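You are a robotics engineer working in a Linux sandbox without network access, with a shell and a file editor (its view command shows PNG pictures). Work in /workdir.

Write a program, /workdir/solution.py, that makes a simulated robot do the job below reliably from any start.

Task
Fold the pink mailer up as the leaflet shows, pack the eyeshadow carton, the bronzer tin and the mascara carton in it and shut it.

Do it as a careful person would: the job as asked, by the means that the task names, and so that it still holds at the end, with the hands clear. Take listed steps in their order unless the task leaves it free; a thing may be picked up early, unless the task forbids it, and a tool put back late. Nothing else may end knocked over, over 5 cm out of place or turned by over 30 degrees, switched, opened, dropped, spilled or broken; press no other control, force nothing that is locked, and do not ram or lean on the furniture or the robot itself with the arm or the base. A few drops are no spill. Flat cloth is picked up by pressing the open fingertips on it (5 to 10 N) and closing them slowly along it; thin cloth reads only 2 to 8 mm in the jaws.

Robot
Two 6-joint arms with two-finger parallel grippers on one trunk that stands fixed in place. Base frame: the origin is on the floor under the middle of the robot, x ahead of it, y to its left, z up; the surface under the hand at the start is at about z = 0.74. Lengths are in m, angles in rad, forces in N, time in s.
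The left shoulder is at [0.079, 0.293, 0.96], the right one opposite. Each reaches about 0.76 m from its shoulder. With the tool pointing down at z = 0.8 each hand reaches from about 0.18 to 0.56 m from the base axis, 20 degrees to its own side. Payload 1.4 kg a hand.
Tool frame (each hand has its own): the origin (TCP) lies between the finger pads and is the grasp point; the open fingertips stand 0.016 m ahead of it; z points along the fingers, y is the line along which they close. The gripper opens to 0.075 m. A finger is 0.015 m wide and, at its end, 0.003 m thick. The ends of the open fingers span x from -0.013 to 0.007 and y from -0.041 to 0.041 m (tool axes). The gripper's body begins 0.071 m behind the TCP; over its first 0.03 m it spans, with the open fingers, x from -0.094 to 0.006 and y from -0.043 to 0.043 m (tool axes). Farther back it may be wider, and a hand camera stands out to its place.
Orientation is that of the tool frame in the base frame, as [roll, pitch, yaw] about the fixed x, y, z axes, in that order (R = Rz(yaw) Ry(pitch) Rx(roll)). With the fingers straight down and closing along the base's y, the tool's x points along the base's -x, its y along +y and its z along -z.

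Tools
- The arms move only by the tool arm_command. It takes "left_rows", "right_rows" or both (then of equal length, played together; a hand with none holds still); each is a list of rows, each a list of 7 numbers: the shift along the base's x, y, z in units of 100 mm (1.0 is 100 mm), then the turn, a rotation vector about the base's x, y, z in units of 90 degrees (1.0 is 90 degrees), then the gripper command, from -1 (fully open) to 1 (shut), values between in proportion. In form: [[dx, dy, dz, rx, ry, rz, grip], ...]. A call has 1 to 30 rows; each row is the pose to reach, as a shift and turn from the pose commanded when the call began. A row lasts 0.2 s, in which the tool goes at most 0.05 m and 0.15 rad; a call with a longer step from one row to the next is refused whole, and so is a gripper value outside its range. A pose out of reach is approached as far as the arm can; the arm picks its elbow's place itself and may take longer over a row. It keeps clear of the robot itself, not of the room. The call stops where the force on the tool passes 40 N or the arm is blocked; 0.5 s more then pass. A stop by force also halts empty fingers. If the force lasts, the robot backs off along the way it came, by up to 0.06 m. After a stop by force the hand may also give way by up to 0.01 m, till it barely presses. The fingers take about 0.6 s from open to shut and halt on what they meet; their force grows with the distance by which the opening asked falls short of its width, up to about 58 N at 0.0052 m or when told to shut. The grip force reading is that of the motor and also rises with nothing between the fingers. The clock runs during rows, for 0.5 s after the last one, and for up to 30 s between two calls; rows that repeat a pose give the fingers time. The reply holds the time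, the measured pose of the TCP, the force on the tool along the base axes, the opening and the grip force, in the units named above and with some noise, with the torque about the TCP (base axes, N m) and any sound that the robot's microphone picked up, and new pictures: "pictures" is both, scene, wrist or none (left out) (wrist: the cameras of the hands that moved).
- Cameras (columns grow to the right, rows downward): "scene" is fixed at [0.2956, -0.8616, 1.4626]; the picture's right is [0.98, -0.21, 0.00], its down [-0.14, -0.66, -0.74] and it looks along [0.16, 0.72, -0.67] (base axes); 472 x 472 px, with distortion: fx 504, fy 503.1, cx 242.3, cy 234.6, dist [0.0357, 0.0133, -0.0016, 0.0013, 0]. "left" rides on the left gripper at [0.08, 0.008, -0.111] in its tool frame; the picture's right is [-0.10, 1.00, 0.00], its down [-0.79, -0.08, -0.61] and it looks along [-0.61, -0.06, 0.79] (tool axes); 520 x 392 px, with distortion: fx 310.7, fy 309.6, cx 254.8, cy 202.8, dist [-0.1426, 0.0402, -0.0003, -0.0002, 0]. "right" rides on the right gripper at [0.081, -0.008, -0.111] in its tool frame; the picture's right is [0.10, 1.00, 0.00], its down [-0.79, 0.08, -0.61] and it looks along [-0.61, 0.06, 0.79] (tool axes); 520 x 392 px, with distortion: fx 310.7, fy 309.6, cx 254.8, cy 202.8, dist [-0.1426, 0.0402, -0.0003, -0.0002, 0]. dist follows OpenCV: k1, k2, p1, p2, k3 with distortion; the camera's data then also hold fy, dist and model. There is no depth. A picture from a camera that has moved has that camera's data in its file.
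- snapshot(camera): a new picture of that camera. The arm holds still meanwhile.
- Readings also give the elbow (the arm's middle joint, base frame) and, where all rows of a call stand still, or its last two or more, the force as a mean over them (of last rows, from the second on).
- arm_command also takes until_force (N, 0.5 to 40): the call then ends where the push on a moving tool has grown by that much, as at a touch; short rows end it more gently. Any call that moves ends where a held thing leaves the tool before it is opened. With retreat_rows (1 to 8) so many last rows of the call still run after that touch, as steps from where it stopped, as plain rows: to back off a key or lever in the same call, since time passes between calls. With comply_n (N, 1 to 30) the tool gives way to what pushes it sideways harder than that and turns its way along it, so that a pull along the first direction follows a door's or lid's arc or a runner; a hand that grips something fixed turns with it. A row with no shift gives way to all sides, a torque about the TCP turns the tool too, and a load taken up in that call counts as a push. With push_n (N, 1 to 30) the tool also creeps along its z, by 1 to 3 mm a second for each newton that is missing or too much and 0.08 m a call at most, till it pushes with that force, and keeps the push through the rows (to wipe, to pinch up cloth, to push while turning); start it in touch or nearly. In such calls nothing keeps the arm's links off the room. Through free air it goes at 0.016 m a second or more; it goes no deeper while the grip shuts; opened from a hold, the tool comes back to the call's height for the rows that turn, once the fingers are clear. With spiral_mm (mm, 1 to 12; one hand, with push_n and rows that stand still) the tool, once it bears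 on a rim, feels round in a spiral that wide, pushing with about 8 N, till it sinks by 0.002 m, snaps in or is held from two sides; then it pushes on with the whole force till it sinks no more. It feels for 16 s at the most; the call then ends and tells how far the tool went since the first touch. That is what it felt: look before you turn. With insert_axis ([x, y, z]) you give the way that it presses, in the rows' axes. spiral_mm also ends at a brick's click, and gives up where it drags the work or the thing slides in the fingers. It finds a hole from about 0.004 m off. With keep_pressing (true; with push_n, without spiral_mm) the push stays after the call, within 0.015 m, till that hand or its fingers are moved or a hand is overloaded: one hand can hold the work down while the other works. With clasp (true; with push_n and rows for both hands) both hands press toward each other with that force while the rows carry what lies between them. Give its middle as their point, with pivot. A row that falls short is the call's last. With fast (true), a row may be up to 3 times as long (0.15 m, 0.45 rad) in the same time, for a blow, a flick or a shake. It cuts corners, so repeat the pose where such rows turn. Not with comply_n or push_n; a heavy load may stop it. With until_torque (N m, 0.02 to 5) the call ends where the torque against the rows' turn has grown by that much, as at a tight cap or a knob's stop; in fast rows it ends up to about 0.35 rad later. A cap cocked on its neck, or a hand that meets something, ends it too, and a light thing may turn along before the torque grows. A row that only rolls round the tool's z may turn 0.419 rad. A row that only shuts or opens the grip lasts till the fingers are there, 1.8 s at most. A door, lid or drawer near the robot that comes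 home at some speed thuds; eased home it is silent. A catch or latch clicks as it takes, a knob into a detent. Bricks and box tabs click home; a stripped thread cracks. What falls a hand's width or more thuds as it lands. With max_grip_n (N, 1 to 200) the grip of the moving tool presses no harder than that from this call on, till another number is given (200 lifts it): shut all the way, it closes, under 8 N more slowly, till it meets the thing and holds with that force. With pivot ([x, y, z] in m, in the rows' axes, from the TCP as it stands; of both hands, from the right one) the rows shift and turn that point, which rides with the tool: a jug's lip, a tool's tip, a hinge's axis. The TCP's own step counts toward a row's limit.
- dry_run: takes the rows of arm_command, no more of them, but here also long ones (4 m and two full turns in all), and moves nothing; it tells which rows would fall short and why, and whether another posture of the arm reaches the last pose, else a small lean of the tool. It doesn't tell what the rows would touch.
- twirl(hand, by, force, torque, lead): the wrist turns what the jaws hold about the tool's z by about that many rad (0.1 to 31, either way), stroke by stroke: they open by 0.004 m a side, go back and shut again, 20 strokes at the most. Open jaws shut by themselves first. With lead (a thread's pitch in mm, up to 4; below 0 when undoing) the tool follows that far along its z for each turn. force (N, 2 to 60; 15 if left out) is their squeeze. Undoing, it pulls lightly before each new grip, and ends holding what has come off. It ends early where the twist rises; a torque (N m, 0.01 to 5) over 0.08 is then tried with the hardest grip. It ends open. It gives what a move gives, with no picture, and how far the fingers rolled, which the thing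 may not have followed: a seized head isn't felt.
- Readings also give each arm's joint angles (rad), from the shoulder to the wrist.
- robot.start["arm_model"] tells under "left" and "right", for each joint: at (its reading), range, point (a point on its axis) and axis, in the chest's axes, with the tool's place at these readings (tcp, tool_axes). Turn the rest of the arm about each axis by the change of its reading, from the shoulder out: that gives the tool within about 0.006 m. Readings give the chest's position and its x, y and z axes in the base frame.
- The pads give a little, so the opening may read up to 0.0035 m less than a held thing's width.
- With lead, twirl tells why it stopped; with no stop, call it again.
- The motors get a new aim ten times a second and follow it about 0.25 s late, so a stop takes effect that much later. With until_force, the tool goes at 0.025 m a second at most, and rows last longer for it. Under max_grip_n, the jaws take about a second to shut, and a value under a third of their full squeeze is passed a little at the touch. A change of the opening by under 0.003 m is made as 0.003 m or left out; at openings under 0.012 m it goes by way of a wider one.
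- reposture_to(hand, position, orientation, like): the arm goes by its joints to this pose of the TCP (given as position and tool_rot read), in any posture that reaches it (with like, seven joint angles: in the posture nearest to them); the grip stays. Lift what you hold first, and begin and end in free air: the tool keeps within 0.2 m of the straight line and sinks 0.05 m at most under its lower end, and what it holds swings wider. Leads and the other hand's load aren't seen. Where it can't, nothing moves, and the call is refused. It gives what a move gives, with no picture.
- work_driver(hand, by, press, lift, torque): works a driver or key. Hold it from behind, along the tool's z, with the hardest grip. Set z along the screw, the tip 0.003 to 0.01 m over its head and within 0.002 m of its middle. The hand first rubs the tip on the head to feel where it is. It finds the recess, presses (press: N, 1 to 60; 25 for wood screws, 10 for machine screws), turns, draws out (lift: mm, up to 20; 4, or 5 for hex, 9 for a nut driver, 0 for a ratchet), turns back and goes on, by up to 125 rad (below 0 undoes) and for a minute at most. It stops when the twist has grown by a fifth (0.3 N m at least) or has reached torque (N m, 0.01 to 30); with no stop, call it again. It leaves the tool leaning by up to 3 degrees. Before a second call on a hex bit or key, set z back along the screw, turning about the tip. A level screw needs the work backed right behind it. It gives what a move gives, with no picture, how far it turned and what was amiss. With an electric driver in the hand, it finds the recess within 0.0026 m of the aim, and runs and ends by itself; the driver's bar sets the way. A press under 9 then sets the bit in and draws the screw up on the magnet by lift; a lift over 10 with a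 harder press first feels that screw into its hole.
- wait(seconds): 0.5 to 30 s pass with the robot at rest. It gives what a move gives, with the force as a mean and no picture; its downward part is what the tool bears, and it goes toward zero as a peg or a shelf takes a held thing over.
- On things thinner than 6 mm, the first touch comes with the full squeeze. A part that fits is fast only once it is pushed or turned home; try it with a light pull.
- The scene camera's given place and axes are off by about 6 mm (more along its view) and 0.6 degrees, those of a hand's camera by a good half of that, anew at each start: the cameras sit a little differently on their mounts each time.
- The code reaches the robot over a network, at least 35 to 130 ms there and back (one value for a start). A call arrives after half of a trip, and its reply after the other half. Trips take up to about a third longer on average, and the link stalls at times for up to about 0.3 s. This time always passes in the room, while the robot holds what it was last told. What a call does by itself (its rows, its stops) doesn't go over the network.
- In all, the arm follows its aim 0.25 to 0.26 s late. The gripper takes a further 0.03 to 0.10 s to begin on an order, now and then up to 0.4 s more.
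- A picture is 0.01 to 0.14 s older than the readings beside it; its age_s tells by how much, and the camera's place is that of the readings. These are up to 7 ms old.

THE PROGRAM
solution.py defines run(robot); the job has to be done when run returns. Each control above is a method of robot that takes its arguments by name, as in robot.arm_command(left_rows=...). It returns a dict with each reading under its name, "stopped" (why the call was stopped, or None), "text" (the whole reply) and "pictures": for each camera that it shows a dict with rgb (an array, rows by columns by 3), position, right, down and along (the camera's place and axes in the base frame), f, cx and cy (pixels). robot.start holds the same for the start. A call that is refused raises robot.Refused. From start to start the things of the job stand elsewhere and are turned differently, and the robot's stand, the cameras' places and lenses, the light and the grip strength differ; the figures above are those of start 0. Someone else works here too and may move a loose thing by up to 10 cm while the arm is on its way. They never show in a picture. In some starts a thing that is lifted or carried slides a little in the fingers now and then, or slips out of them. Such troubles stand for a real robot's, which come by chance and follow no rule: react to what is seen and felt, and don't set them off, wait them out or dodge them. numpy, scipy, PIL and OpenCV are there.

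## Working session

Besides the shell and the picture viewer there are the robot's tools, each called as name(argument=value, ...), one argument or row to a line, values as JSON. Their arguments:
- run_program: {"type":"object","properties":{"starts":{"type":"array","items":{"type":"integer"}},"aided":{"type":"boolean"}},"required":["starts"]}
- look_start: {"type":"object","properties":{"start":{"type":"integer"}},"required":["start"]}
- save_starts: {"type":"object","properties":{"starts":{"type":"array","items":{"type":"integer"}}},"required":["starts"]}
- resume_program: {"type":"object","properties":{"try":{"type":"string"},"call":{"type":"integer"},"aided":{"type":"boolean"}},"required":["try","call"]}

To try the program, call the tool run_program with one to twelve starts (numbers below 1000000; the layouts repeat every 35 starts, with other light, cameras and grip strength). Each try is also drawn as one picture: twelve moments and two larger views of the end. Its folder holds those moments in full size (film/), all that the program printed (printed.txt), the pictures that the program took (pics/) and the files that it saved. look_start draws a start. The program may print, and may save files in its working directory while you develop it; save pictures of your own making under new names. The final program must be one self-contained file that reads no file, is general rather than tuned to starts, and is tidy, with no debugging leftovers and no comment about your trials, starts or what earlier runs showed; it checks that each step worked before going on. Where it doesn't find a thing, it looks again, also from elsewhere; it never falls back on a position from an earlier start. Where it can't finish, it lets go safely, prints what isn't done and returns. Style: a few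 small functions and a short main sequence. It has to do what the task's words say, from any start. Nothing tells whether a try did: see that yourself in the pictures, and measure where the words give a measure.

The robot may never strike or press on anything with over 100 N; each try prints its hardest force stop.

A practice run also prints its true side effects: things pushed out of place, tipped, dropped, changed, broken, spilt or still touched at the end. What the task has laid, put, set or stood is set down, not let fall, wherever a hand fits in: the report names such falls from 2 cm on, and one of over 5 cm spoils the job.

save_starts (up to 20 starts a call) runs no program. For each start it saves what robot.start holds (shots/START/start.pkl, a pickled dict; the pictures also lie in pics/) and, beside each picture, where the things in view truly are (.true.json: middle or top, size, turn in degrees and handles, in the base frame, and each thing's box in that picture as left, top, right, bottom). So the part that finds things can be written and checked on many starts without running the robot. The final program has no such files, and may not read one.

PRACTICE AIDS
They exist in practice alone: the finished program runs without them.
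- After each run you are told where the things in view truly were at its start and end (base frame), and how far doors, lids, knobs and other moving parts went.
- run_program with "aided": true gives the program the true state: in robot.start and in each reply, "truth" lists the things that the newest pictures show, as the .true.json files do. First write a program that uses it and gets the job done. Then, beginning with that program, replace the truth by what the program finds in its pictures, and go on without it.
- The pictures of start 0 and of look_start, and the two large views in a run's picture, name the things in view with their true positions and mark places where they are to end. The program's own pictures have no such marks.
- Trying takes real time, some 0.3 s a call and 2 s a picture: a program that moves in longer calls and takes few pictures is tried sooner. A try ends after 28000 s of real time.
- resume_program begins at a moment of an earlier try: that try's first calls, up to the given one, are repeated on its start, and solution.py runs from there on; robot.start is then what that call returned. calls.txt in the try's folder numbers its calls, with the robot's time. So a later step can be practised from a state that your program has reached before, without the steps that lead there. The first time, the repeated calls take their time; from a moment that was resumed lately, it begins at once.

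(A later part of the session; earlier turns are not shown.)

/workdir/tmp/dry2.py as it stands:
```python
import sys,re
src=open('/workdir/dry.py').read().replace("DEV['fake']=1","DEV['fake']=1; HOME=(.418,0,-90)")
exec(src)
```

```bash
cd /workdir; cat src/32_track.py src/35_travel.py dev.py; cat src/50_fold.py
```

```text
# ------------------------------------------------------------------------------ following the mailer

COARSE = np.array([[100.0, 0, 100], [0, 100, 76], [0, 0, 1]])  # a small camera without distortion


def votes_of(view):
    """A small picture that is 1 on card, -1 on other things and 0 where a hand or a shadow hides what is there."""
    votes = (2 * view.card - 1).astype(np.float32) * (1 - view.hidden)
    where = cv2.initUndistortRectifyMap(view.K, view.dist, None, COARSE, (200, 152), cv2.CV_32FC1)
    return cv2.remap(cv2.blur(votes, (3, 3)), *where, cv2.INTER_LINEAR)


def unexplained(mailer, views, votes):
    """How many pixels of the small pictures speak against the mailer's silhouette."""
    corners, wrong = mailer.surface(CORNERS), 0
    for view, vote in zip(views, votes):
        seen = (corners - view.C) @ view.R @ COARSE.T
        pixels = np.round(16 * seen[:, :2] / np.maximum(seen[:, 2:], 0.03)).astype(np.int32)
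        shape = np.zeros(vote.shape, np.uint8)
        for outline in np.split(pixels, np.flatnonzero(np.diff(CORNERS[:, 0])) + 1):
            cv2.fillPoly(shape, [outline], 1, shift=4)
        wrong += np.maximum(vote, 0).sum() - vote[shape > 0].sum()
    return wrong


def slid_to_fit(mailer, cost):
    """The mailer, slid and turned on the table till the cost is least."""
    pose, least = np.r_[mailer.centre[:2], mailer.yaw], cost(mailer)
    for size in (24, 10, 4, 2):
        for _ in range(12):
            steps = size * np.array([(x, y, t) for x in (-1, 0, 1) for y in (-1, 0, 1) for t in (-1, 0, 1)]) * (0.001, 0.001, 0.35)
            costs = [cost(mailer.laid(*(pose + step))) for step in steps]
            if min(costs) >= least - 3:
                break
            pose, least = pose + steps[np.argmin(costs)], min(costs)
    return mailer.laid(*pose)


def edge_support(mailer, views):
    """How well the pictures bear out the mailer's edges. One that ought to be plain to see and isn't counts against it."""
    support = 0
    for view in views:
        edges = match_edges(view, mailer, 4)
        plain = (1 - view.hidden[tuple(edges['pixel'].astype(int).T[::-1])]) * np.where(edges['card'], 0.3, 1)
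        support += (edges['weight'] * np.exp(-(edges['offset'] / 2) ** 2) - 0.2 * plain).sum()
    return support


def sought(mailer, expected, cost):
    """The mailer with each crease that is expected at some angle at the one, out of its whole range, that costs least."""
    for name in expected:
        trials = [mailer.folded({name: angle}) for angle in np.arange(-40, 100 if name in ('front', 'back') else 125, 4)]
        if name == 'back' and 'floor' in mailer.loose:
            trials = [each.folded({'floor': 0}) for each in trials] + [mailer.folded({name: tip, 'floor': tip}) for tip in range(4, 60, 4)]
        mailer = min(trials, key=lambda each: cost(each) + 0.2 * abs(each.fold[name] - expected[name]))
    return mailer


def track(mailer, views, creases=()):
    """Brings the mailer into line with the views. The creases named are sought over their whole range."""
    votes, expected = [votes_of(view) for view in views], {name: mailer.fold[name] for name in creases}

    def cost(trial, lenses=views):
        return unexplained(trial, lenses, votes)

    def refined(trial):
        lenses = [copy.copy(view) for view in views]
        fit(trial, lenses, (0.01, 0.05), {name: 6 if name in creases else 3 for name in trial.loose}, reaches=(10, 7, 5, 3, 3))
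        return trial, lenses

    def sought_again(trial, lenses):
        return sought(trial, expected, lambda each: cost(each, lenses) - 3 * edge_support(each, lenses))

    mailer.loose.update(creases)
    starts = [sought(mailer, expected, cost)]
    starts += [mailer.folded({'back': tip, 'floor': tip}) for tip in (0, 15, 30) if 'floor' in mailer.loose]
    rough = slid_to_fit(sought(min((slid_to_fit(start, cost) for start in starts), key=cost), expected, cost), cost)
    found = [refined(sought_again(*refined(trial))) for trial in (rough, copy.deepcopy(mailer))]
    best = max(found, key=lambda each: edge_support(*each) - cost(*each) / 12)[0]
    mailer.centre, mailer.R, mailer.fold = best.centre, best.R, best.fold


# ------------------------------------------------------------------------------ ways through free air

# balls that cover a finger and the rest of the hand: x, y, z from the fingertips and the radius, in mm
FINGER = np.array([(0, 1, -4, 6), (-5, 3, -17, 11), (-13, 5, -33, 17), (-10, 8, -56, 18), (-35, 8, -58, 19),
                   (-14, 10, -80, 22), (-42, 10, -80, 22), (-70, 10, -82, 22)]) / 1000
PALM = np.array([(x, y, -102, 26) for x in (-14, -45, -76) for y in (-26, 26)]
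                + [(-45, 0, -140, 36), (-45, 0, -185, 36), (35, 0, -135, 22), (82, 0, -132, 36)]) / 1000
PLATFORM = (0.14, 0.915)  # the front and the top of what the arms stand on


def hand_balls(p, R, opening, load=0):
    """The middles and radii of balls that cover a hand and what it holds."""
    finger = FINGER + (0, opening / 2, 0, 0)
    hand = np.vstack([finger, finger * (1, -1, 1, 1), PALM, (0, 0, -0.01, load)])
    return p + hand[:, :3] @ R.T, hand[:, 3]


def balls(arm, q, opening):
    """The same for the hand and the forearm at these joint angles."""
    p, R, joints, _ = arm.true_chain(q, arm.error)
    at, radii = hand_balls(p, R, arm.width if arm.load else opening, arm.load)
    links = np.vstack([np.linspace(joints[2], joints[3], 7), joints[4]])
    return np.vstack([at, links]), np.r_[radii, np.full(len(links), 0.04)]


def off_fixtures(rig, at):
    """How far points are from the platform and from the heap of cloth, which clings to a hand."""
    x, _, z = at.T
    return np.minimum(np.hypot(np.maximum(x - PLATFORM[0], 0), np.maximum(z - PLATFORM[1], 0)) - 0.02,
                      np.hypot(rig.cloth.query(at[:, :2])[0], np.maximum(z - TABLE - 0.1, 0)) - 0.015)


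def room_for(rig, arm, mailer):
    """A function that tells how far each of the arm's balls is from the nearest thing, at given joint angles."""
    other = rig.other(arm)
    there, sizes = balls(other, other.aim, other.opening)
    card = cKDTree(mailer.surface())

    def room(q):
        at, radii = balls(arm, q, arm.opening)
        x, _, z = at.T
        gaps = [card.query(at)[0], (np.linalg.norm(at[:, None] - there, axis=2) - sizes).min(1) - 0.02,
                off_fixtures(rig, at), z - TABLE - 0.02, np.maximum(0.7 - x, z - 1.1)]
        return np.min(gaps, axis=0) - radii

    return room


DETOUR = np.array([0.7, 0.6, 0.7, 0.9, 0.9, 1.2])  # how far each joint may stray from the straight way


def free_way(arm, end, room, margin=0.025):
    """Joint angles to pass on the way to `end`, so that the arm stays well off everything."""
    start, random = arm.aim, np.random.default_rng(0)
    at_start, at_end = room(start), room(end)

    def cost(via):
        knots = [start, *via, end]
        way = np.vstack([np.linspace(a, b, 2 + int(np.abs((b - a) * (2, 2, 2, 1, 1, 0.6)).max() / 0.14)) for a, b in zip(knots, knots[1:])])
        gone = np.r_[0, np.cumsum(np.linalg.norm(np.diff(way, axis=0), axis=1))][:, None]
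        needed = np.minimum(np.minimum(at_start + 0.02 * gone, at_end + 0.02 * (gone[-1] - gone)) - 0.002, margin)
        lack = np.maximum(needed - [room(q) for q in way], 0)
        return lack.max() + lack.max(1).mean(), gone[-1, 0]

    via = straight = np.linspace(start, end, 4)[1:3]
    low, high = np.maximum(straight - DETOUR, arm.range[:, 0] + 0.08), np.minimum(straight + DETOUR, arm.range[:, 1] - 0.08)
    low[:, 1] = np.maximum(low[:, 1], -0.5)  # the upper arm stays off the trunk
    lack, length = cost(via)
    for attempt in range(600):
        if lack < 0.002 + attempt * 2e-5:
            break
        nudge = random.normal(size=(random.integers(1, 3), 6)) * random.choice([0.08, 0.2, 0.45]) * (random.random(6) < 0.6)
        trial = np.clip(via + nudge, low, high)
        new = cost(trial)
        if new[0] + 0.002 * new[1] < lack + 0.002 * length:
            via, (lack, length) = trial, new
    else:
        raise Trouble(f'the {arm.name} arm finds no free way')
    for joint in np.tile(np.eye(6), (2, 1)) if attempt else ():
        shorter = via + 0.5 * joint * (straight - via)
        via = shorter if cost(shorter)[0] < max(lack, 0.002) else via
    return [*via, end]


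def travel(rig, arm, mailer, goal, **options):
    """Takes the hand to the goal by the arm's joints, round the mailer and the other arm."""
    goal = Goal(*goal)
    end, miss = arm.joints_for(goal)
    if miss > 0.012:
        raise Trouble(f"a pose is out of the {arm.name} arm's reach")
    arm.opening = goal.opening
    way = free_way(arm, end, room_for(rig, arm, mailer))
    while rig.follow([{arm: (arm.aim_at(q, goal.push), goal.opening)} for q in way], **options) is not None:
        way = free_way(arm, end, room_for(rig, arm, mailer))


def mirrored(arm, place, azimuth, tilt, camera):
    """The goal of an open hand that is written for the right arm, in the base frame, for this arm."""
    return Goal(np.multiply(place, (1, arm.side, 1)), aimed(arm.side * azimuth, tilt, arm.side * camera), OPEN)


LOOKOUT = ((0.30, -0.28, 0.93), 61, 27, 222)


def park(rig, mailer, *arms):
    """Takes the hands to where they see the whole mailer and are out of each other's way."""
    for arm in arms or rig.arms:
        goal = mirrored(arm, *LOOKOUT)
        for attempt in range(3):
            if np.linalg.norm(arm.pose()[0] - goal.p) > 0.01:
                try:
                    travel(rig, arm, mailer, goal, rest=1)
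                    break
                except Trouble:
                    if attempt == 2:
                        raise
                    back_off(rig, arm)


def look(rig, mailer, creases=(), arms=()):
    """Finds out how the mailer lies now, and how it is folded."""
    park(rig, mailer, *arms)
    views = [rig.view(arm) for arm in arms or rig.arms]
    log_look(rig, mailer, views, creases)
    track(mailer, views, creases)
    report(rig, mailer)


def back_off(rig, arm):
    """Loosens the hand's hold and draws it back along its fingers."""
    p, R = arm.pose()
    opening = min(OPEN, arm.width + 0.02) if arm.width > arm.opening + 0.001 else arm.opening
    for back in (0, 0.03, 0.06, 0.09):
        arm.aim, arm.push, arm.load = arm.q, np.zeros(3), 0
        with contextlib.suppress(Trouble):
            rig.move({arm: [Goal(p + back * (0.3 * UP - R[:, 2]), R, opening)]}, rest=1)


def withdraw(rig):
    """Takes the hands out of whatever they were doing, the one that holds the mailer down last."""
    for arm in sorted(rig.arms, key=lambda arm: -arm.push[2]):
        back_off(rig, arm)


# ---- development harness (not part of the final program)
import pickle, os, time
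np.set_printoptions(suppress=True, linewidth=200)
class Counter:
    def __init__(s, robot, n=0):
        s.r, s.n, s.start, s.Refused, s.truth = robot, n, robot.start, robot.Refused, {}
        s.note(robot.start)
    def note(s, r):
        for t in (r.get('truth') or []) if isinstance(r, dict) else []:
            s.truth[t['name'].replace('pink mailer ', '')] = dict(t, n=s.n)
    def __getattr__(s, name):
        f = getattr(s.r, name)
        def call(**kw):
            s.n += 1
            r = f(**kw); s.note(r)
            return r
        return call
def pack_state(o):
    if isinstance(o, Arm): return ('Arm', o.name)
    return o
DEV = dict(frame=None)
def save(rig, mailer, tag, **extra):
    state = dict(n=rig.robot.n, arms={a.name: dict(vars(a)) for a in rig.arms}, mailer=dict(vars(mailer)), extra=extra, truth=rig.robot.truth, reply=dict(rig.reply, pictures={}), dev=DEV, cloth=rig.cloth.data)
    pickle.dump(state, open(f'{tag}.ckpt', 'wb')); print(f'[{tag} call {rig.robot.n} t={rig.reply["time"]:.0f}]')
def restore(state, robot=None):
    rig = Rig.__new__(Rig); rig.robot = robot
    for n in ('left', 'right'):
        a = Arm.__new__(Arm); vars(a).update(state['arms'][n]); setattr(rig, n, a)
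        a.load=getattr(a,'load',0)
    rig.arms = (rig.left, rig.right); rig.reply = state['reply']; rig.clicks = 0; rig.cloth = cKDTree(state.get('cloth', [(9., 9.)])); DEV.update(state.get('dev', {}))
    m = Mailer(0, 0, 0); vars(m).update(state['mailer'])
    return rig, m
def load(robot, path):
    state = pickle.load(open('/workdir/runs/' + path + '.ckpt', 'rb'))
    c = Counter(robot, state['n']); c.truth = {**state['truth'], **c.truth}
    rig, m = restore(state, c); rig.extra = state['extra']
    d = np.abs(np.array(robot.start['right_position']) - state['reply']['right_position']).max() if 'right_position' in robot.start else -1
    if d > 5e-4: print('RESUME MISMATCH', d)
    return rig, m
def short(n): return ''.join(w[0].upper() for w in n.split()) if ' ' in n else n
SHOWN = {}
LOGF = open('log.txt', 'w') if __name__ != 'solution' and 'Fake' not in globals() and not os.getcwd().startswith('/workdir/tmp') and os.getcwd() != '/workdir' else open(os.devnull, 'w')
def say(*a):
    print(*a, file=LOGF, flush=True)
def changes(rig):
    T = rig.robot.truth; m = T.get('pink mailer'); out = []
    now = {'': (m['centre'][0] * 1000, m['centre'][1] * 1000, m['centre'][2] * 1000 - 741, m['yaw'], m['tilt'])} if m else {}
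    now.update({short(n): (t['now'],) for n, t in sorted(T.items()) if 'now' in t})
    now.update({n[:4]: (*np.multiply(t['centre'], 1000) - (0, 0, 740), t['yaw'], t['tilt']) for n, t in T.items() if 'carton' in n or 'tin' in n})
        if np.abs(np.subtract(v, SHOWN.get(k, 0))).max() > 1.6: SHOWN[k] = v; out.append((k + '=' if k else '@') + ','.join(f'{x:.0f}' for x in v))
    return ' '.join(out)
def tr(rig, tag=''):
    say(f'{rig.robot.n}', tag, changes(rig))
    if tag.startswith('TROUBLE'): print(rig.robot.n, tag[:110])
def where(arm, m):
    p, a = m.local(arm.pose()[0]), m.local(arm.pose(arm.aim)[0])
    return f"{arm.name[0]}{p.round(0)} e{(p - a).round(0)}"
def slim(v): return dict(rgb=cv2.imencode('.png', v.rgb)[1], C=v.C.copy(), R=v.R.copy(), f=v.f, middle=v.middle, dist=v.dist, pivot=v.pivot.copy(), joints=getattr(v, 'joints', None))
def log_look(rig, m, views, creases):
    pickle.dump(dict(views=[slim(v) for v in views], mailer=copy.deepcopy(vars(m)), creases=list(creases), truth=copy.deepcopy(rig.robot.truth), n=rig.robot.n, frame=DEV['frame']), open(f'look{rig.robot.n:04d}.pkl', 'wb'))
def log_sight(view, item, best):
    DEV['k'] = DEV.get('k', 0) + 1
    pickle.dump(dict(views=[slim(view)], item=item.name, best=best), open(f'sight{DEV["k"]:03d}.pkl', 'wb'))
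def log_survey(rig, m, sightings):
    t = rig.robot.truth.get('pink mailer')
    if t: DEV['frame'] = (np.array(t['centre'][:2]) - m.centre[:2], t['yaw'] - m.yaw); say('frame', DEV['frame'])
    pickle.dump(dict(views=[slim(s['view']) for s in sightings], mailer=vars(m)), open('survey.pkl', 'wb'))
def errors_of(m, T, n, frame):
    t = T.get('pink mailer'); out = []
    if t and frame: out = ['err %.0f,%.0f,%.1f' % (*(m.centre[:2] + frame[0] - t['centre'][:2]) * 1000, wrapped(m.yaw - t['yaw']))]
< truncated lines 300-347 >
...eply
    def snapshot(s, camera): return pickle.load(open('/workdir/shots/0/start.pkl', 'rb'))
_way = Arm.way_to
def way_checked(self, goal, count):
    out = _way(self, goal, count); p, R = self.pose(self.aim); e = np.linalg.norm(p - goal.p); an = np.degrees(np.linalg.norm(turn_of(R @ goal.R.T)))
    if e > .004 or an > 1.5: (print if isinstance(DEV.get('fake'), int) else say)(f'IK {self.name} {e * 1000:.0f}mm {an:.0f}deg', goal.p.round(3), self.aim.round(2))
    return out
Arm.way_to = way_checked
_play = Rig.play
def play_logged(self, rows, **o):
    fault = _play(self, rows, **o)
    if fault: say(self.robot.n, 'FAULT', fault[:230], [a.sent.round(2).tolist() for a in rows])
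    return fault
Rig.play = play_logged
OFFSET = np.array([-0.0125, -0.0005, 0])
def tname(n): return {'front': 'front wall', 'back': 'back wall', 'flap': 'tuck flap'}.get(n, n.replace(' wing', ' lid wing'))
def force(a):
    p,R,P,A=a.chain(a.q); J=np.cross(A,p+R@TIP-P); W=1/(a.FRICTION*a.STIFFNESS)
    return np.linalg.lstsq(J*W[:,None],(a.sent-a.q)/a.FRICTION,rcond=None)[0]
def heard(rig): return str([t for t in rig.reply['text'].split('\n') if not re.match('(time|left|right|chest)', t)] + [k for k in rig.reply if not re.match('(time|left|right|chest|text|stopped|pictures|truth)', k)])
def tab(rig, arm):
    T=rig.robot.truth; a,b,c=[T.get(arm.name+' '+k,dict(now=0))['now'] for k in ('outer wall','wall top','inner wall')]
    return f"w{arm.width*1000:.1f} a{a:.1f} b{b:.1f} u{98.3+71.1*cos(a)+6.7*cos(a+b)+72*cos(a+b+c):.1f} z{71.1*sin(a)+6.7*sin(a+b)+72*sin(a+b+c):.1f} c{rig.clicks}"


# ------------------------------------------------------------------------------ handling the mailer

HOME = (0.378, 0, -90)  # where both hands reach round the mailer best: x, y and its turn
WIDE = (0.428, 0, -90)  # where a hand that leans over a side wall stays clear of the robot


def sided(arm, azimuth, tilt, camera):
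    """`aimed` in the mailer's frame (0 is u, 90 is v), as written for the right arm, for this arm."""
    return aimed(90 + arm.side * (azimuth - 90), tilt, 90 + arm.side * (camera - 90))


def place(mailer, uvz, axes, opening=SHUT, push=(0, 0, 0)):
    """A goal that is given in the mailer's frame."""
    return Goal(mailer.world(uvz), mailer.R @ axes, opening, mailer.R @ push)


def behind(mailer, folds, name, spot, axes, force=0, gap=0):
    """The goal of a fingertip that pushes on a panel's outer face while the creases are folded so."""
    R, t = (each[NAMES.index(name)] for each in mailer.folded(folds).frames())
    return Goal(t + R @ np.r_[spot, -3 - gap] / 1000, mailer.R @ axes, SHUT, force * R[:, 2])


def aside(mailer, goal, shift):
    """The goal, so many mm away along the mailer's axes, and without its push."""
    return Goal(goal.p + mailer.R @ shift / 1000, goal.R, goal.opening)


def push_along(rig, arm, path, hold, **options):
    """One hand goes along its path while the other one holds the mailer against it."""
    braced = [hold._replace(push=hold.push - 0.5 * goal.push * (1, 1, 0)) for goal in path]
    rig.move({arm: path, rig.other(arm): braced}, **options)


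def take_hold(rig, arm, mailer, spot, axes, opening=SHUT, force=16):
    """Presses the card down with the fingertips."""
    hold = place(mailer, (*spot, CARD), axes, opening, -force * UP)
    travel(rig, arm, mailer, aside(mailer, hold, -110 * axes[:, 2]), max_grip_n=30)
    rig.move({arm: [aside(mailer, hold, -10 * axes[:, 2]), aside(mailer, hold, (0, 0, 0)), hold]})
    mailer.fold['floor'] = 0
    return hold


def let_go(rig, arm, hold):
    rig.move({arm: [Goal(*hold[:3]), Goal(hold.p - 0.11 * hold.R[:, 2], hold.R, hold.opening)]})


def drag_way(mailer, spot, foot):
    """The flat blank's poses on its way to the spot, short of the leaflet's foot."""
    start = np.r_[mailer.centre[:2], spot[2] + wrapped(mailer.yaw - spot[2])]
    way = [mailer.laid(*pose) for pose in np.linspace(start, spot, 13)]
    for each in way[1:-1]:
        each.centre[0] -= max(0, each.surface(CORNERS)[:, 0].max() + 0.012 - foot)
    return way


def drag(rig, mailer, spot, foot):
    """Slides the flat blank toward the spot, caged between two fingertips in opposite nooks of its outline."""
    def on_table(arm, p, push=(0, 0, 0)):
        tilt, camera = between(p[0], ((0.2, -32, 260), (0.28, -8, 248), (0.35, 5, 240), (0.6, 28, 235)))
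        return Goal(p, aimed(0, tilt, camera * arm.side), SHUT, np.array(push))

    sense = 1 if mailer.yaw < -86 else -1
    way = [each for each in drag_way(mailer, spot, foot) if sense * (each.yaw + 90) < 7]
    paths = {}
    for arm in rig.arms:
        nook = arm.side * np.array([152, 63 * sense, 0])
        points = [mailer.world(nook + 11 * np.sign(nook))] + [each.world(nook) for each in way]
        travel(rig, arm, mailer, raised(on_table(arm, points[0]), 0.05), max_grip_n=30)
        paths[arm] = [on_table(arm, points[0], -press * UP) for press in (0, 2)]
        paths[arm] += [on_table(arm, b, 2.5 * unit(b - a) - 1.5 * UP) for a, b in zip(points, points[1:])]
        paths[arm] += [on_table(arm, points[-1], push * UP) for push in (0, 1.5)]
    mailer.centre, mailer.R = way[-1].centre, way[-1].R
    rig.move(paths, step=0.008)
    tr(rig, 'dragged ' + ' '.join(where(arm, mailer) for arm in rig.arms))
    rig.move({arm: [raised(path[-1], 0.05)] for arm, path in paths.items()})


def carry(rig, arm, mailer, spot, lift=(0, 0, 6), u=0, lean=0, meanwhile=None):
    """Lifts the mailer by its front wall and sets it down at the spot. Meanwhile the other hand may go a way under it."""
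    def goal(opening, back=0, lean=0, lift=(0, 0, 0)):
        angle = mailer.fold['front'] - lean
        p = mailer.folded({'front': angle}).on('front', (u, -102, 0))
        tilt = min(90 - angle - mailer.fold['floor'], np.interp(p[0], (0.28, 0.34), (2, 45)))  # the hand stays off the robot
        axes = mailer.R @ aimed(90, tilt, 90 - 90 * arm.side)
        return Goal(p + (mailer.R @ lift - back * axes[:, 2]) / 1000, axes, opening)

    travel(rig, arm, mailer, goal(0.045, 70), max_grip_n=30)
    rig.move({arm: [goal(0.045)]})
    rig.move({arm: [goal(SHUT)]}, rest=6)
    tr(rig, f'pinched {arm.width * 1000:.1f} ' + where(arm, mailer))
    if arm.width < 0.001:
        raise Trouble('the front wall is not in the fingers')
    path = [goal(SHUT, 0, lean, (0, 0, min(lift[2], 40)))]
    mailer.centre, mailer.R, mailer.fold['floor'] = np.r_[spot[:2], TABLE], yawed(spot[2]), 0
    rig.move({arm: path + [goal(SHUT, 0, lean, lift)]})
    if meanwhile:
        travel(rig, rig.other(arm), mailer.shifted(lift), meanwhile[0])
        rig.move({rig.other(arm): meanwhile[1:]})
    rig.move({arm: [goal(SHUT, 0, 3, (0, 0, 1)), goal(SHUT, 0, mailer.fold['front'] - 93, (0, 0, -1))]})
    mailer.fold['front'] = 88
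    rig.move({arm: [goal(0.045)]}, rest=2)
    rig.move({arm: [goal(0.045, 60)]})


def lies_at(mailer, spot):
    """Whether the mailer is near enough to the spot. With a wall half up it is hard to move, and may lie farther off."""
    slack = 2.5 if 10 < mailer.fold['front'] < 60 or 10 < mailer.fold['back'] < 60 else 1
    return np.linalg.norm(mailer.centre[:2] - spot[:2]) < 0.013 * slack and abs(wrapped(mailer.yaw - spot[2])) < 5 * slack


def persist(rig, mailer, step, done, creases=(), spot=None, foot=1):
    """Brings the mailer to the spot, and repeats a step there till a look shows that it has worked."""
    troubles = []
    for _ in range(22):
        if done() or len(troubles) > 4:
            break
        try:
            if spot is None or lies_at(mailer, spot):
                step()
            elif mailer.fold['front'] < 60:
                drag(rig, mailer, spot, foot)
            else:
                carry(rig, rig.left, mailer, spot, (0, 0, 15), lean=6)
        except Trouble as trouble:
            troubles.append(trouble)
            tr(rig, f'TROUBLE {trouble}')
            withdraw(rig)
        look(rig, mailer, creases)
    if not done():
        raise Trouble(troubles[-1] if troubles else 'a step has not worked in several tries')


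# ------------------------------------------------------------------------------ the front and back walls

def flat_spot(foot):
    """Where the flat blank is worked on: as near to HOME as the leaflet lets it lie."""
    return np.clip(foot - 0.275, 0.35, 0.37), 0, np.interp(foot, (0.645, 0.667, 0.682), (-135, -126, -117))


def crack_front(rig, arm, mailer):
    """Starts the front wall's crease: one fingertip holds the floor down while the other one lifts the wall's edge."""
    heel = np.array([22 * arm.side, 16.5 - 70.7 * cos(mailer.fold['front']), CARD])

    def goal(lean, up=0, press=0, width=None, short=0):
        axes = turn([-np.radians(lean), 0, 0]) @ sided(arm, 0, 0, 0)
        across = (width or 75) / 2 * np.array([0, -cos(lean), sin(lean)])
        goal = place(mailer, heel + across + (0, -short, up), axes, SHUT if width else OPEN, -press * UP)
        return goal._replace(at=-axes.T @ across / 1000)

    travel(rig, arm, mailer, goal(-6, 80, short=7), max_grip_n=11)
    rig.move({arm: [goal(-6, 15, short=7), goal(-6, 5, 2, short=7)]}, step=0.01)
    for short in range(-3, -18, -3):  # till the outer fingertip, which drags on the table, is at the edge
        rig.move({arm: [goal(-6, 5, 2, short=short)]}, step=0.005)
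        if mailer.local(arm.pose()[0])[1] > heel[1] - 34.5:
            break
    rig.move({arm: [goal(-2.5, 0, 4, short=short), goal(-2.5, 0, 20, short=-3)]}, step=0.005)
    s = f'down {short} ' + where(arm, mailer)
    rig.move({arm: [goal(-2.5, 0, 20, 75, -3)]}, rest=6)
    width = arm.width * 1000
    s += f' shut {width:.1f} ' + where(arm, mailer)
    rig.move({arm: [goal(lean, 0, 20 - lean / 7, width, -3) for lean in (0, 12, 24, 33)]}, step=0.012)
    tr(rig, s + f' > w {arm.width * 1000:.1f} ' + where(arm, mailer))
    rig.wait(7)
    rig.move({arm: [goal(17, 0, 14, width), goal(17, 0, 6)]}, rest=2)
    rig.move({arm: [goal(11, 8), goal(0, 70)]})
    mailer.fold['front'] += 15


def fold_front(rig, arm, mailer):
    """Pushes the front wall up and well over, so that it springs back to upright."""
    def goal(angle, force=0):
        v, lean, gap = between(angle, ((20, -120, 6, 25), (75, -108, 25, 0), (150, -108, 15, 0)))
        axes = facing((-0.45 * arm.side, sin(lean), -cos(lean)), (arm.side, 0, 0))
        goal = behind(mailer, {'front': angle}, 'front', (55 * arm.side, v), axes, force, gap)
        goal.p[2] = max(goal.p[2], TABLE + 0.005)
        return goal

    start = mailer.fold['front']
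    hold = take_hold(rig, rig.other(arm), mailer, (-50 * arm.side, 30), sided(arm, 0, 22, -115), force=21)
    travel(rig, arm, mailer, aside(mailer, goal(start), (0, -10, 90)), max_grip_n=30)
    rig.move({arm: [aside(mailer, goal(start), (0, -10, 0)), goal(start)]})
    path = [goal(max(angle, start))._replace(push=mailer.R @ (0, 4, up)) for angle, up in ((0, 2.5), (38, 3), (52, 2))]
    push_along(rig, arm, path + [goal(angle, 3.5) for angle in (70, 90, 110, 130)] + [goal(140, 4), goal(152, 12)], hold)
    tr(rig, 'front ' + where(arm, mailer))
    rig.wait(10)
    path = [goal(angle) for angle in (130, 110, 90, 72)]
    push_along(rig, arm, path + [aside(mailer, path[-1], (0, -10, 90))], hold)
    mailer.fold.update({'front': 88, 'left front ear': -28, 'right front ear': -28})
    let_go(rig, rig.other(arm), hold)


def raise_front(rig, mailer, foot):
    def step():
        if mailer.fold['front'] < 23:
            crack_front(rig, rig.right, mailer)
        else:
            fold_front(rig, rig.left, mailer)

    persist(rig, mailer, step, lambda: mailer.fold['front'] > 68, ['front', 'left front ear', 'right front ear'], flat_spot(foot), foot)


def on_flap(mailer, angle, force=0):
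    axes = aimed(*between(angle, ((95, 178, 59, 268), (130, 225, 38, 310))))
    return behind(mailer, {'back': angle, 'lid': 7 * force}, 'flap', (62, 254), axes, force)


def hold_left_side(rig, mailer):
    return take_hold(rig, rig.left, mailer, (-210, 0), aimed(0, 0, -90), 0.055)


def get_under_flap(rig, mailer, spot):
    """The left hand raises the blank's far end, so that the right one gets a fingertip under it."""
    left, right = rig.arms
    if mailer.fold['back'] < 10:
        first = on_flap(mailer.laid(*spot).folded({'floor': 0}), 1.5)
        under = [aside(mailer.laid(*spot), first, shift) for shift in ((60, 0, 70), (50, 0, 0), (0, 0, 0))]
        carry(rig, left, mailer, spot, (0, 16, 125), meanwhile=under)
        look(rig, mailer, arms=[left])
    else:
        hold = hold_left_side(rig, mailer)
        first = on_flap(mailer, mailer.fold['back'] - 7)
        travel(rig, right, mailer, aside(mailer, first, (70, 0, 20)), max_grip_n=30)
        rig.move({right: [first, on_flap(mailer, mailer.fold['back'])]})
        let_go(rig, left, hold)


def start_back(rig, mailer):
    """Starts the back wall's crease while the left hand holds the floor down. The right one stays under the flap."""
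    hold = take_hold(rig, rig.left, mailer, (-5, -16), aimed(49, 23, 246))
    path = [on_flap(mailer, angle, 1.4) for angle in (10, 25, 40, 55, 68, 80) if angle > mailer.fold['back']]
    push_along(rig, rig.right, path + [on_flap(mailer, angle) for angle in (60, 40)], hold)
    mailer.fold['back'] = 40
    let_go(rig, rig.left, hold)


def fold_back(rig, mailer):
    """Swings the lid over the floor, and presses the back wall down so far that it springs back to upright."""
    def on_wall(angle, force=0, v=113):
        axes = aimed(*between(angle, ((85, 216, 66, 296), (110, 233, 45, 297), (132, 243, 32, 297))))
        return behind(mailer, {'back': angle}, 'back', (62, v), axes)._replace(push=mailer.R @ (0, -0.27 * force, -force))

    left, right = rig.arms
    hold = hold_left_side(rig, mailer)
    push_along(rig, right, [on_flap(mailer, angle, 1.1) for angle in (50, 70, 90, 105, 120, 132) if angle > mailer.fold['back']], hold)
    rig.move({right: [on_wall(136, 1.5, 190), on_wall(135, 2.5, 135), on_wall(135, 4)]})
    rig.move({right: [on_wall(140, 9), on_wall(148, 15)]}, step=0.005)
    tr(rig, 'pressed ' + where(right, mailer))
    rig.wait(10)
    path = [on_wall(135, 2)] + [on_wall(angle) for angle in (120, 105, 90, 78)]
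    rig.move({right: path + [place(mailer, (175, 78, 60), aimed(195, 60, 285))]})
    mailer.fold.update({'back': 88, 'left back ear': -12, 'right back ear': -12})
    let_go(rig, left, hold)


def raise_back(rig, mailer, foot):
    def step():
        get_under_flap(rig, mailer, spot)
        if mailer.fold['back'] < 35:
            start_back(rig, mailer)
        fold_back(rig, mailer)

    spot = np.clip(foot - 0.312, 0.335, 0.37), 0, np.interp(foot, (0.63, 0.65), (-125, -117))
    mailer.loose |= {'floor', 'back', 'lid'}
    persist(rig, mailer, step, lambda: mailer.fold['back'] > 70, ['back', 'left back ear', 'right back ear'], spot)
    mailer.loose.remove('floor')
    mailer.fold['floor'] = 0
```

```bash
cd /workdir; cat dry2.py dry.py; ls runs/086_start79 | head -50; tail -30 runs/086_start79/log.txt; tail -20 runs/086_start82/log.txt
```

```text
# self-collision margins of commanded poses over several calibrations: python3 dry2.py first last [ckpts]
import sys,os,inspect
exec(open('/workdir/geom.py').read()); os.chdir('/workdir/tmp'); DEV['fake']=0 if os.environ.get('IK') else None
def tr(rig,s=''):
    if s.startswith('TROUBLE'): import traceback; print(TAG,s, [f'{f.name}:{f.lineno}' for f in traceback.extract_tb(sys.exc_info()[2])]); raise StopIteration
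def track(*a): pass
report=log_look=log_sight=note_cloth=track
press_home_=press_home
def press_home(rig,arm,m):
    pinch = astride(arm, m, 85, 17, 103, 17, 16, 35)
    rig.move({arm:[pinch,aside(m, pinch, (0, 0, -7))._replace(push=-31 * UP, at=np.array([0, 0, -0.084])),pinch]})
def sight(view,item): RIG.robot.grip=item.size[1]; return np.array(POS[item.name])
def set_down(rig,arm,item,goal,f=set_down): f(rig,arm,item,goal); POS[item.name]=(*goal.p[:2],180)
def look_inside(rig,m,item,f=look_inside): b=item.berth; f(rig,m,item); rig.robot.grip=0; item.packed=True; item.berth=b
Rig.view=lambda s,a: V0
V0=View(start(0)['pictures']['left'])
NC=len(_box((62,102),(-25,25),(-152,-112)))+len(_box((-15,70),(-8,8),(-141,-129))); V=int(os.environ.get('V',0)); _follow=Rig.follow; W={}
def follow(self,knots,*aa,**kw):
    st=[f for f in inspect.stack()[1:7] if f.function not in ('move','push_along','travel','take_hold','let_go','park','<lambda>','<listcomp>')]
    tv=any(f.function=='travel' for f in inspect.stack()[1:3])
    site=f'{st[0].function}:{st[0].lineno}'+('T' if tv else '')
    Q={a:(a.sent,a.opening) for a in self.arms}; seq=[]
    for k in knots:
        n=5 if tv else 1
        seq+=[{a:((Q[a][0]+(k[a][0]-Q[a][0])*(j+1)/n,k[a][1]) if a in k else Q[a]) for a in self.arms} for j in range(n)]; Q=seq[-1]
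    for c in seq[::-1][::1 if tv else 2]:
        S=[cloud(a,*c[a],False) for a in self.arms]; A,B=S
        TA,TB=cKDTree(A[0]),cKDTree(B[0])
        o=dict(hands=min(TA.query(B[0][::3],distance_upper_bound=.08)[0].min()*1000,TA.query(B[2])[0].min()*1000-38,TB.query(A[2])[0].min()*1000-38,cKDTree(A[2]).query(B[2])[0].min()*1000-76)-20)
        for a,s in zip(self.arms,S):
            if a in knots[0]: o[a.name[0]+'body']=min(platform(s[0][:-NC]).min(),platform(s[2]).min()-35)-15-6; o[a.name[0]+'cam']=platform(s[0][-NC:]).min()-15+12
        for key,v in o.items():
            if v<LIM: d=W.setdefault((site,key),{}); d[TAG]=min(d.get(TAG,1e3),v); V and v<V and print(site,key,round(v),[(M.local(a.chain(c[a][0])[0]).round(),c[a][0].round(2)) for a in self.arms],M.centre.round(3))
    return _follow(self,knots,*aa,**kw)
Rig.follow=follow; LIM=int(os.environ.get('LIM',18))
first,last=int(sys.argv[1]),int(sys.argv[2])
for TAG in sys.argv[3:] or ['068_0','068_17','068_15','068_10','068_4','068_31','066_19']:
    state=pickle.load(open('/workdir/runs/'+TAG.replace('_','_start')+'/s0.ckpt','rb')); RIG,M=restore(state); foot=state['extra']['foot']; RIG.robot=Fake(RIG); TAG=TAG.split('_')[1]
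    POS={k:(*state['truth'][k]['centre'][:2],state['truth'][k]['yaw']) for k in ('mascara carton','eyeshadow carton','bronzer tin')}
    if first>1: M=M.laid(*(flat_spot(foot) if first<4 else HOME if first in (4,) or first>6 else WIDE))
    if 'AT' in os.environ: M=M.laid(*[float(x) for x in os.environ['AT'].split(',')])
    E=[n for n in NAMES if 'ear' in n]; S=[n for n in NAMES if 'wall' in n]
    for k,f in ((2,dict(front=86)),(3,dict(back=88)),(4,dict.fromkeys(E,90)),(5,{'left outer wall':13,'right outer wall':13}),(6,dict.fromkeys(S,90)),(10,{'left wing':90,'right wing':90,'flap':56})):
        if first>=k: M.fold.update(f)
    if first==3: M.fold.update({n:-30 for n in E},front=int(os.environ.get('FW',77)))
    try:
        park(RIG,M)
        for i,(name,step) in enumerate(steps(RIG,M,cosmetics(),foot)):
            if first<=i<=last: step()
    except StopIteration: pass
for (site,key),d in W.items(): print(site,key,' '.join(f'{t}:{v:.0f}' for t,v in d.items()))
# runs steps against the ideal robot, with clearance warnings: python3 dry.py foot first last
import sys,os
exec(open('/workdir/geom.py').read()); os.chdir('/workdir/tmp'); DEV['fake']=1
def tr(rig,s=''):
    if s.startswith('TROUBLE'): import traceback; print(s, [f'{f.name}:{f.lineno}' for f in traceback.extract_tb(sys.exc_info()[2])]); raise SystemExit
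def track(*a): pass
def report(*a): pass
def log_look(*a): pass
def log_sight(*a): pass
_behind=behind; FOLDS={}
def behind(m,folds,*a,**k):
    g=_behind(m,folds,*a,**k); FOLDS[tuple(g.p[:2].round(5))]=folds; return g
_move=Rig.move
def move(self,paths,*aa,**kw):
    import inspect; fr=inspect.stack()[1]; worst={}; N=copy.deepcopy(M)
    if fr.function=='push_along': fr=inspect.stack()[2]
    for k in range(max(map(len,paths.values()))):
        items=[]
        for a in self.arms:
            b=copy.copy(a); g=Goal(*paths[a][min(k,len(paths[a])-1)]) if a in paths else Goal(*a.pose(a.aim),a.opening,a.push); items.append((b,g,a.aim))
        for b,g,q in items:
            if b.name in [a.name for a in paths]: N.fold.update(FOLDS.get(tuple(g.p[:2].round(5)),{}))
        for key,v in clearances(N,items)[0].items(): worst[key]=min(worst.get(key,1e3),v)
    s=brief({k:v for k,v in worst.items() if ALL or any(w in k for w in ('plat','lim','hands','link','table'))},LIM)
    if s: print(f'{fr.function}:{fr.lineno}',s)
    return _move(self,paths,*aa,**kw)
_fw=free_way
def free_way(arm,end,room,**k):
    import inspect; t=time.time(); w=_fw(arm,end,room,**k); fr=inspect.stack()[2]; t=time.time()-t
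    if t>1 or room(end).min()<0: print(f'travel {fr.function}:{fr.lineno} {t:.1f}s end room {room(end).min()*1000:.0f} ball {room(end).argmin()}')
    return w
press_home=lambda *a: None
POS={'mascara carton':(.4,-.37,float(os.environ.get('YAW',0))),'eyeshadow carton':(.34,.40,float(os.environ.get('YAW',0))),'bronzer tin':(.6,.35,0)}
def sight(view,item): RIG.robot.grip=item.size[1]; return np.array(POS[item.name])
for k,v in zip(POS,os.environ.get('POS','').split()): POS[k]=[float(x) for x in v.split(',')]
def set_down(rig,arm,item,goal,f=set_down): f(rig,arm,item,goal); POS[item.name]=(*goal.p[:2],180); print('set',item.name,goal.p.round(3))
def look_inside(rig,arm,m,item,f=look_inside): b=item.berth; f(rig,arm,m,item); rig.robot.grip=0; item.packed=True; item.berth=b
Rig.move=move; LIM=int(os.environ.get("LIM",3)); ALL=int(os.environ.get("ALL",0))
foot,first,last=float(sys.argv[1]),int(sys.argv[2]),int(sys.argv[3])
RIG.robot=Fake(RIG); M=Mailer(*[float(x) for x in os.environ.get('AT','.38,0,-90').split(',')])
E=[n for n in NAMES if 'ear' in n]; S=[n for n in NAMES if 'wall' in n]
for k,f in ((2,dict(front=86)),(3,dict(back=88)),(4,dict.fromkeys(E,90)),(5,{'left outer wall':20,'right outer wall':20}),(6,dict.fromkeys(S,90)),(10,{'left wing':90,'right wing':90,'flap':56})):
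    if first>=k: M.fold.update(f)
park(RIG,M)
for i,(name,step) in enumerate(steps(RIG,M,cosmetics(),foot)):
    if first<=i<=last: print('#',name); step()
print('dry ok',RIG.robot.n,'calls',RIG.robot.t,'s')
calls.txt
film
film.png
log.txt
look0090.pkl
look0099.pkl
look0108.pkl
look0120.pkl
look0133.pkl
look0145.pkl
look0156.pkl
look0172.pkl
look0182.pkl
look0193.pkl
look0204.pkl
look0214.pkl
look0225.pkl
look0237.pkl
look0248.pkl
look0259.pkl
look0267.pkl
look0278.pkl
look0286.pkl
look0296.pkl
look0317.pkl
look0344.pkl
look0354.pkl
look0409.pkl
look0432.pkl
look0454.pkl
look0464.pkl
look0478.pkl
look0492.pkl
look0510.pkl
look0512.pkl
look0524.pkl
look0534.pkl
look0546.pkl
look0558.pkl
look0570.pkl
pics
printed.txt
s0.ckpt
s1.ckpt
s10.ckpt
s2.ckpt
s3.ckpt
s4.ckpt
s5.ckpt
s6.ckpt
429 inside eyeshadow carton 2.32 [ 34. -12.] @385,-3,0,-87,0 lid=-1 eyes=381,-34,11,92,0 masc=428,-3,12,-86,0
432 == 376,-3,-87 err 3,0,0.2 | 
# packing the bronzer tin
434 items [448. 467.  74.] 
441 picked bronzer tin w52.4 h4.2 bron=454,465,31,-30,0
446 set bronzer tin w52.4 e[ 2. -3.  1.] BW=87 lid=-9 bron=378,39,12,-125,1
451 inside bronzer tin 1.37 [-40. -10.] @382,-3,0,-85,0 FW=89 lid=-1 bron=375,38,11,-124,0 masc=426,-2,12,-85,0
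454 == 372,-2,-85 err 2,1,0.1 | 
# the lid's wings and flap
457 pinched 2.7 l[ -0. -56.  45.] e[-0. -0. -2.] @384,-3,0,-85,0 BW=89 bron=377,39,11,-124,0 masc=428,-2,12,-85,0
464 == 379,0,-90 err 3,0,0.1 | @388,0,0,-90,0 eyes=383,-31,11,89,0 bron=385,41,11,-129,0 masc=432,-3,12,-90,0
470 left wing l[-50.  39. 120.] e[-1.  1. -0.] @390,0,0,-89,0 LLW=154 lid=-4 eyes=385,-31,11,89,0 masc=434,-3,12,-90,0
478 == 381,0,-90 err 3,0,-0.7 | LLW=91 lid=-2
484 right wing r[ 50.  41. 121.] e[ 1.  2. -1.] lid=-4 RLW=158
492 == 383,1,-90 err 3,1,-0.3 | @392,0,0,-90,0 lid=-1 RLW=94 bron=388,42,11,-129,0
500 flap bent 2.4 r[ 27.  64. 184.] e[ 2. -1.  5.] @398,-1,0,-91,0 BW=85 lid=-11 TF=96 eyes=392,-31,11,87,0 bron=394,41,11,-130,0 masc=441,-5,12,-92,0
510 == 386,-1,-92 err 1,0,0.2 | BW=89 lid=-1 TF=56
# shutting the lid
512 == 386,-1,-92 err 1,-0,0.2 | 
512 TROUBLE a pose is out of the left arm's reach 
524 == 385,-1,-92 err 0,0,0.1 | 
525 TROUBLE a pose is out of the left arm's reach 
534 == 386,-2,-92 err 1,-1,0.0 | 
534 TROUBLE a pose is out of the left arm's reach 
546 == 385,-1,-92 err 0,0,0.2 | 
546 TROUBLE a pose is out of the left arm's reach 
558 == 386,-1,-92 err 1,-0,0.2 | 
558 TROUBLE a pose is out of the left arm's reach 
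570 == 386,-1,-92 err 1,0,0.1 | 
FAILED a pose is out of the left arm's reach
# the lid's wings and flap
474 left wing l[-45.  44. 118.] e[ 5.  4. -3.] @370,12,0,-85,0 LLW=167 lid=-3 eyes=374,-22,11,94,0 masc=415,10,12,-85,0
482 == 377,1,-87 err 2,2,-1.6 LIW:90/86 | LLW=99
488 right wing r[ 50.  38. 119.] e[ 1.  1. -2.] RLW=154 bron=367,49,11,-18,0
496 == 381,2,-88 err 3,2,-1.9 LIW:90/86 LLW:95/99 | @373,13,0,-86,0 lid=-1 RLW=91 eyes=376,-21,11,93,0 bron=370,51,11,-19,0 masc=418,10,12,-87,0
504 flap bent 2.3 r[ 27.  66. 184.] e[2. 0. 6.] @382,12,0,-87,0 BW=85 lid=-11 TF=96 eyes=385,-22,11,93,0 bron=380,50,11,-19,0 masc=427,9,12,-87,0
514 == 388,-2,-89 err -0,1,-1.8 LIW:90/86 | @383,10,0,-87,0 BW=89 lid=-1 TF=56 eyes=385,-24,11,92,0 bron=381,48,11,-20,0 masc=428,7,12,-87,0
# shutting the lid
516 == 388,-2,-89 err -0,1,-1.8 LIW:90/86 | 
516 TROUBLE a pose is out of the left arm's reach 
527 == 388,-2,-89 err -0,1,-1.8 LIW:90/86 | 
527 TROUBLE a pose is out of the left arm's reach 
538 == 388,-2,-89 err -0,1,-1.8 LIW:90/86 | 
538 TROUBLE a pose is out of the left arm's reach 
549 == 389,-2,-89 err 0,1,-1.7 LIW:90/86 | 
549 TROUBLE a pose is out of the left arm's reach 
560 == 388,-2,-89 err -0,0,-1.9 LIW:90/86 | 
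560 TROUBLE a pose is out of the left arm's reach 
571 == 388,-2,-89 err -0,1,-1.8 LIW:90/86 | 
FAILED a pose is out of the left arm's reach
```

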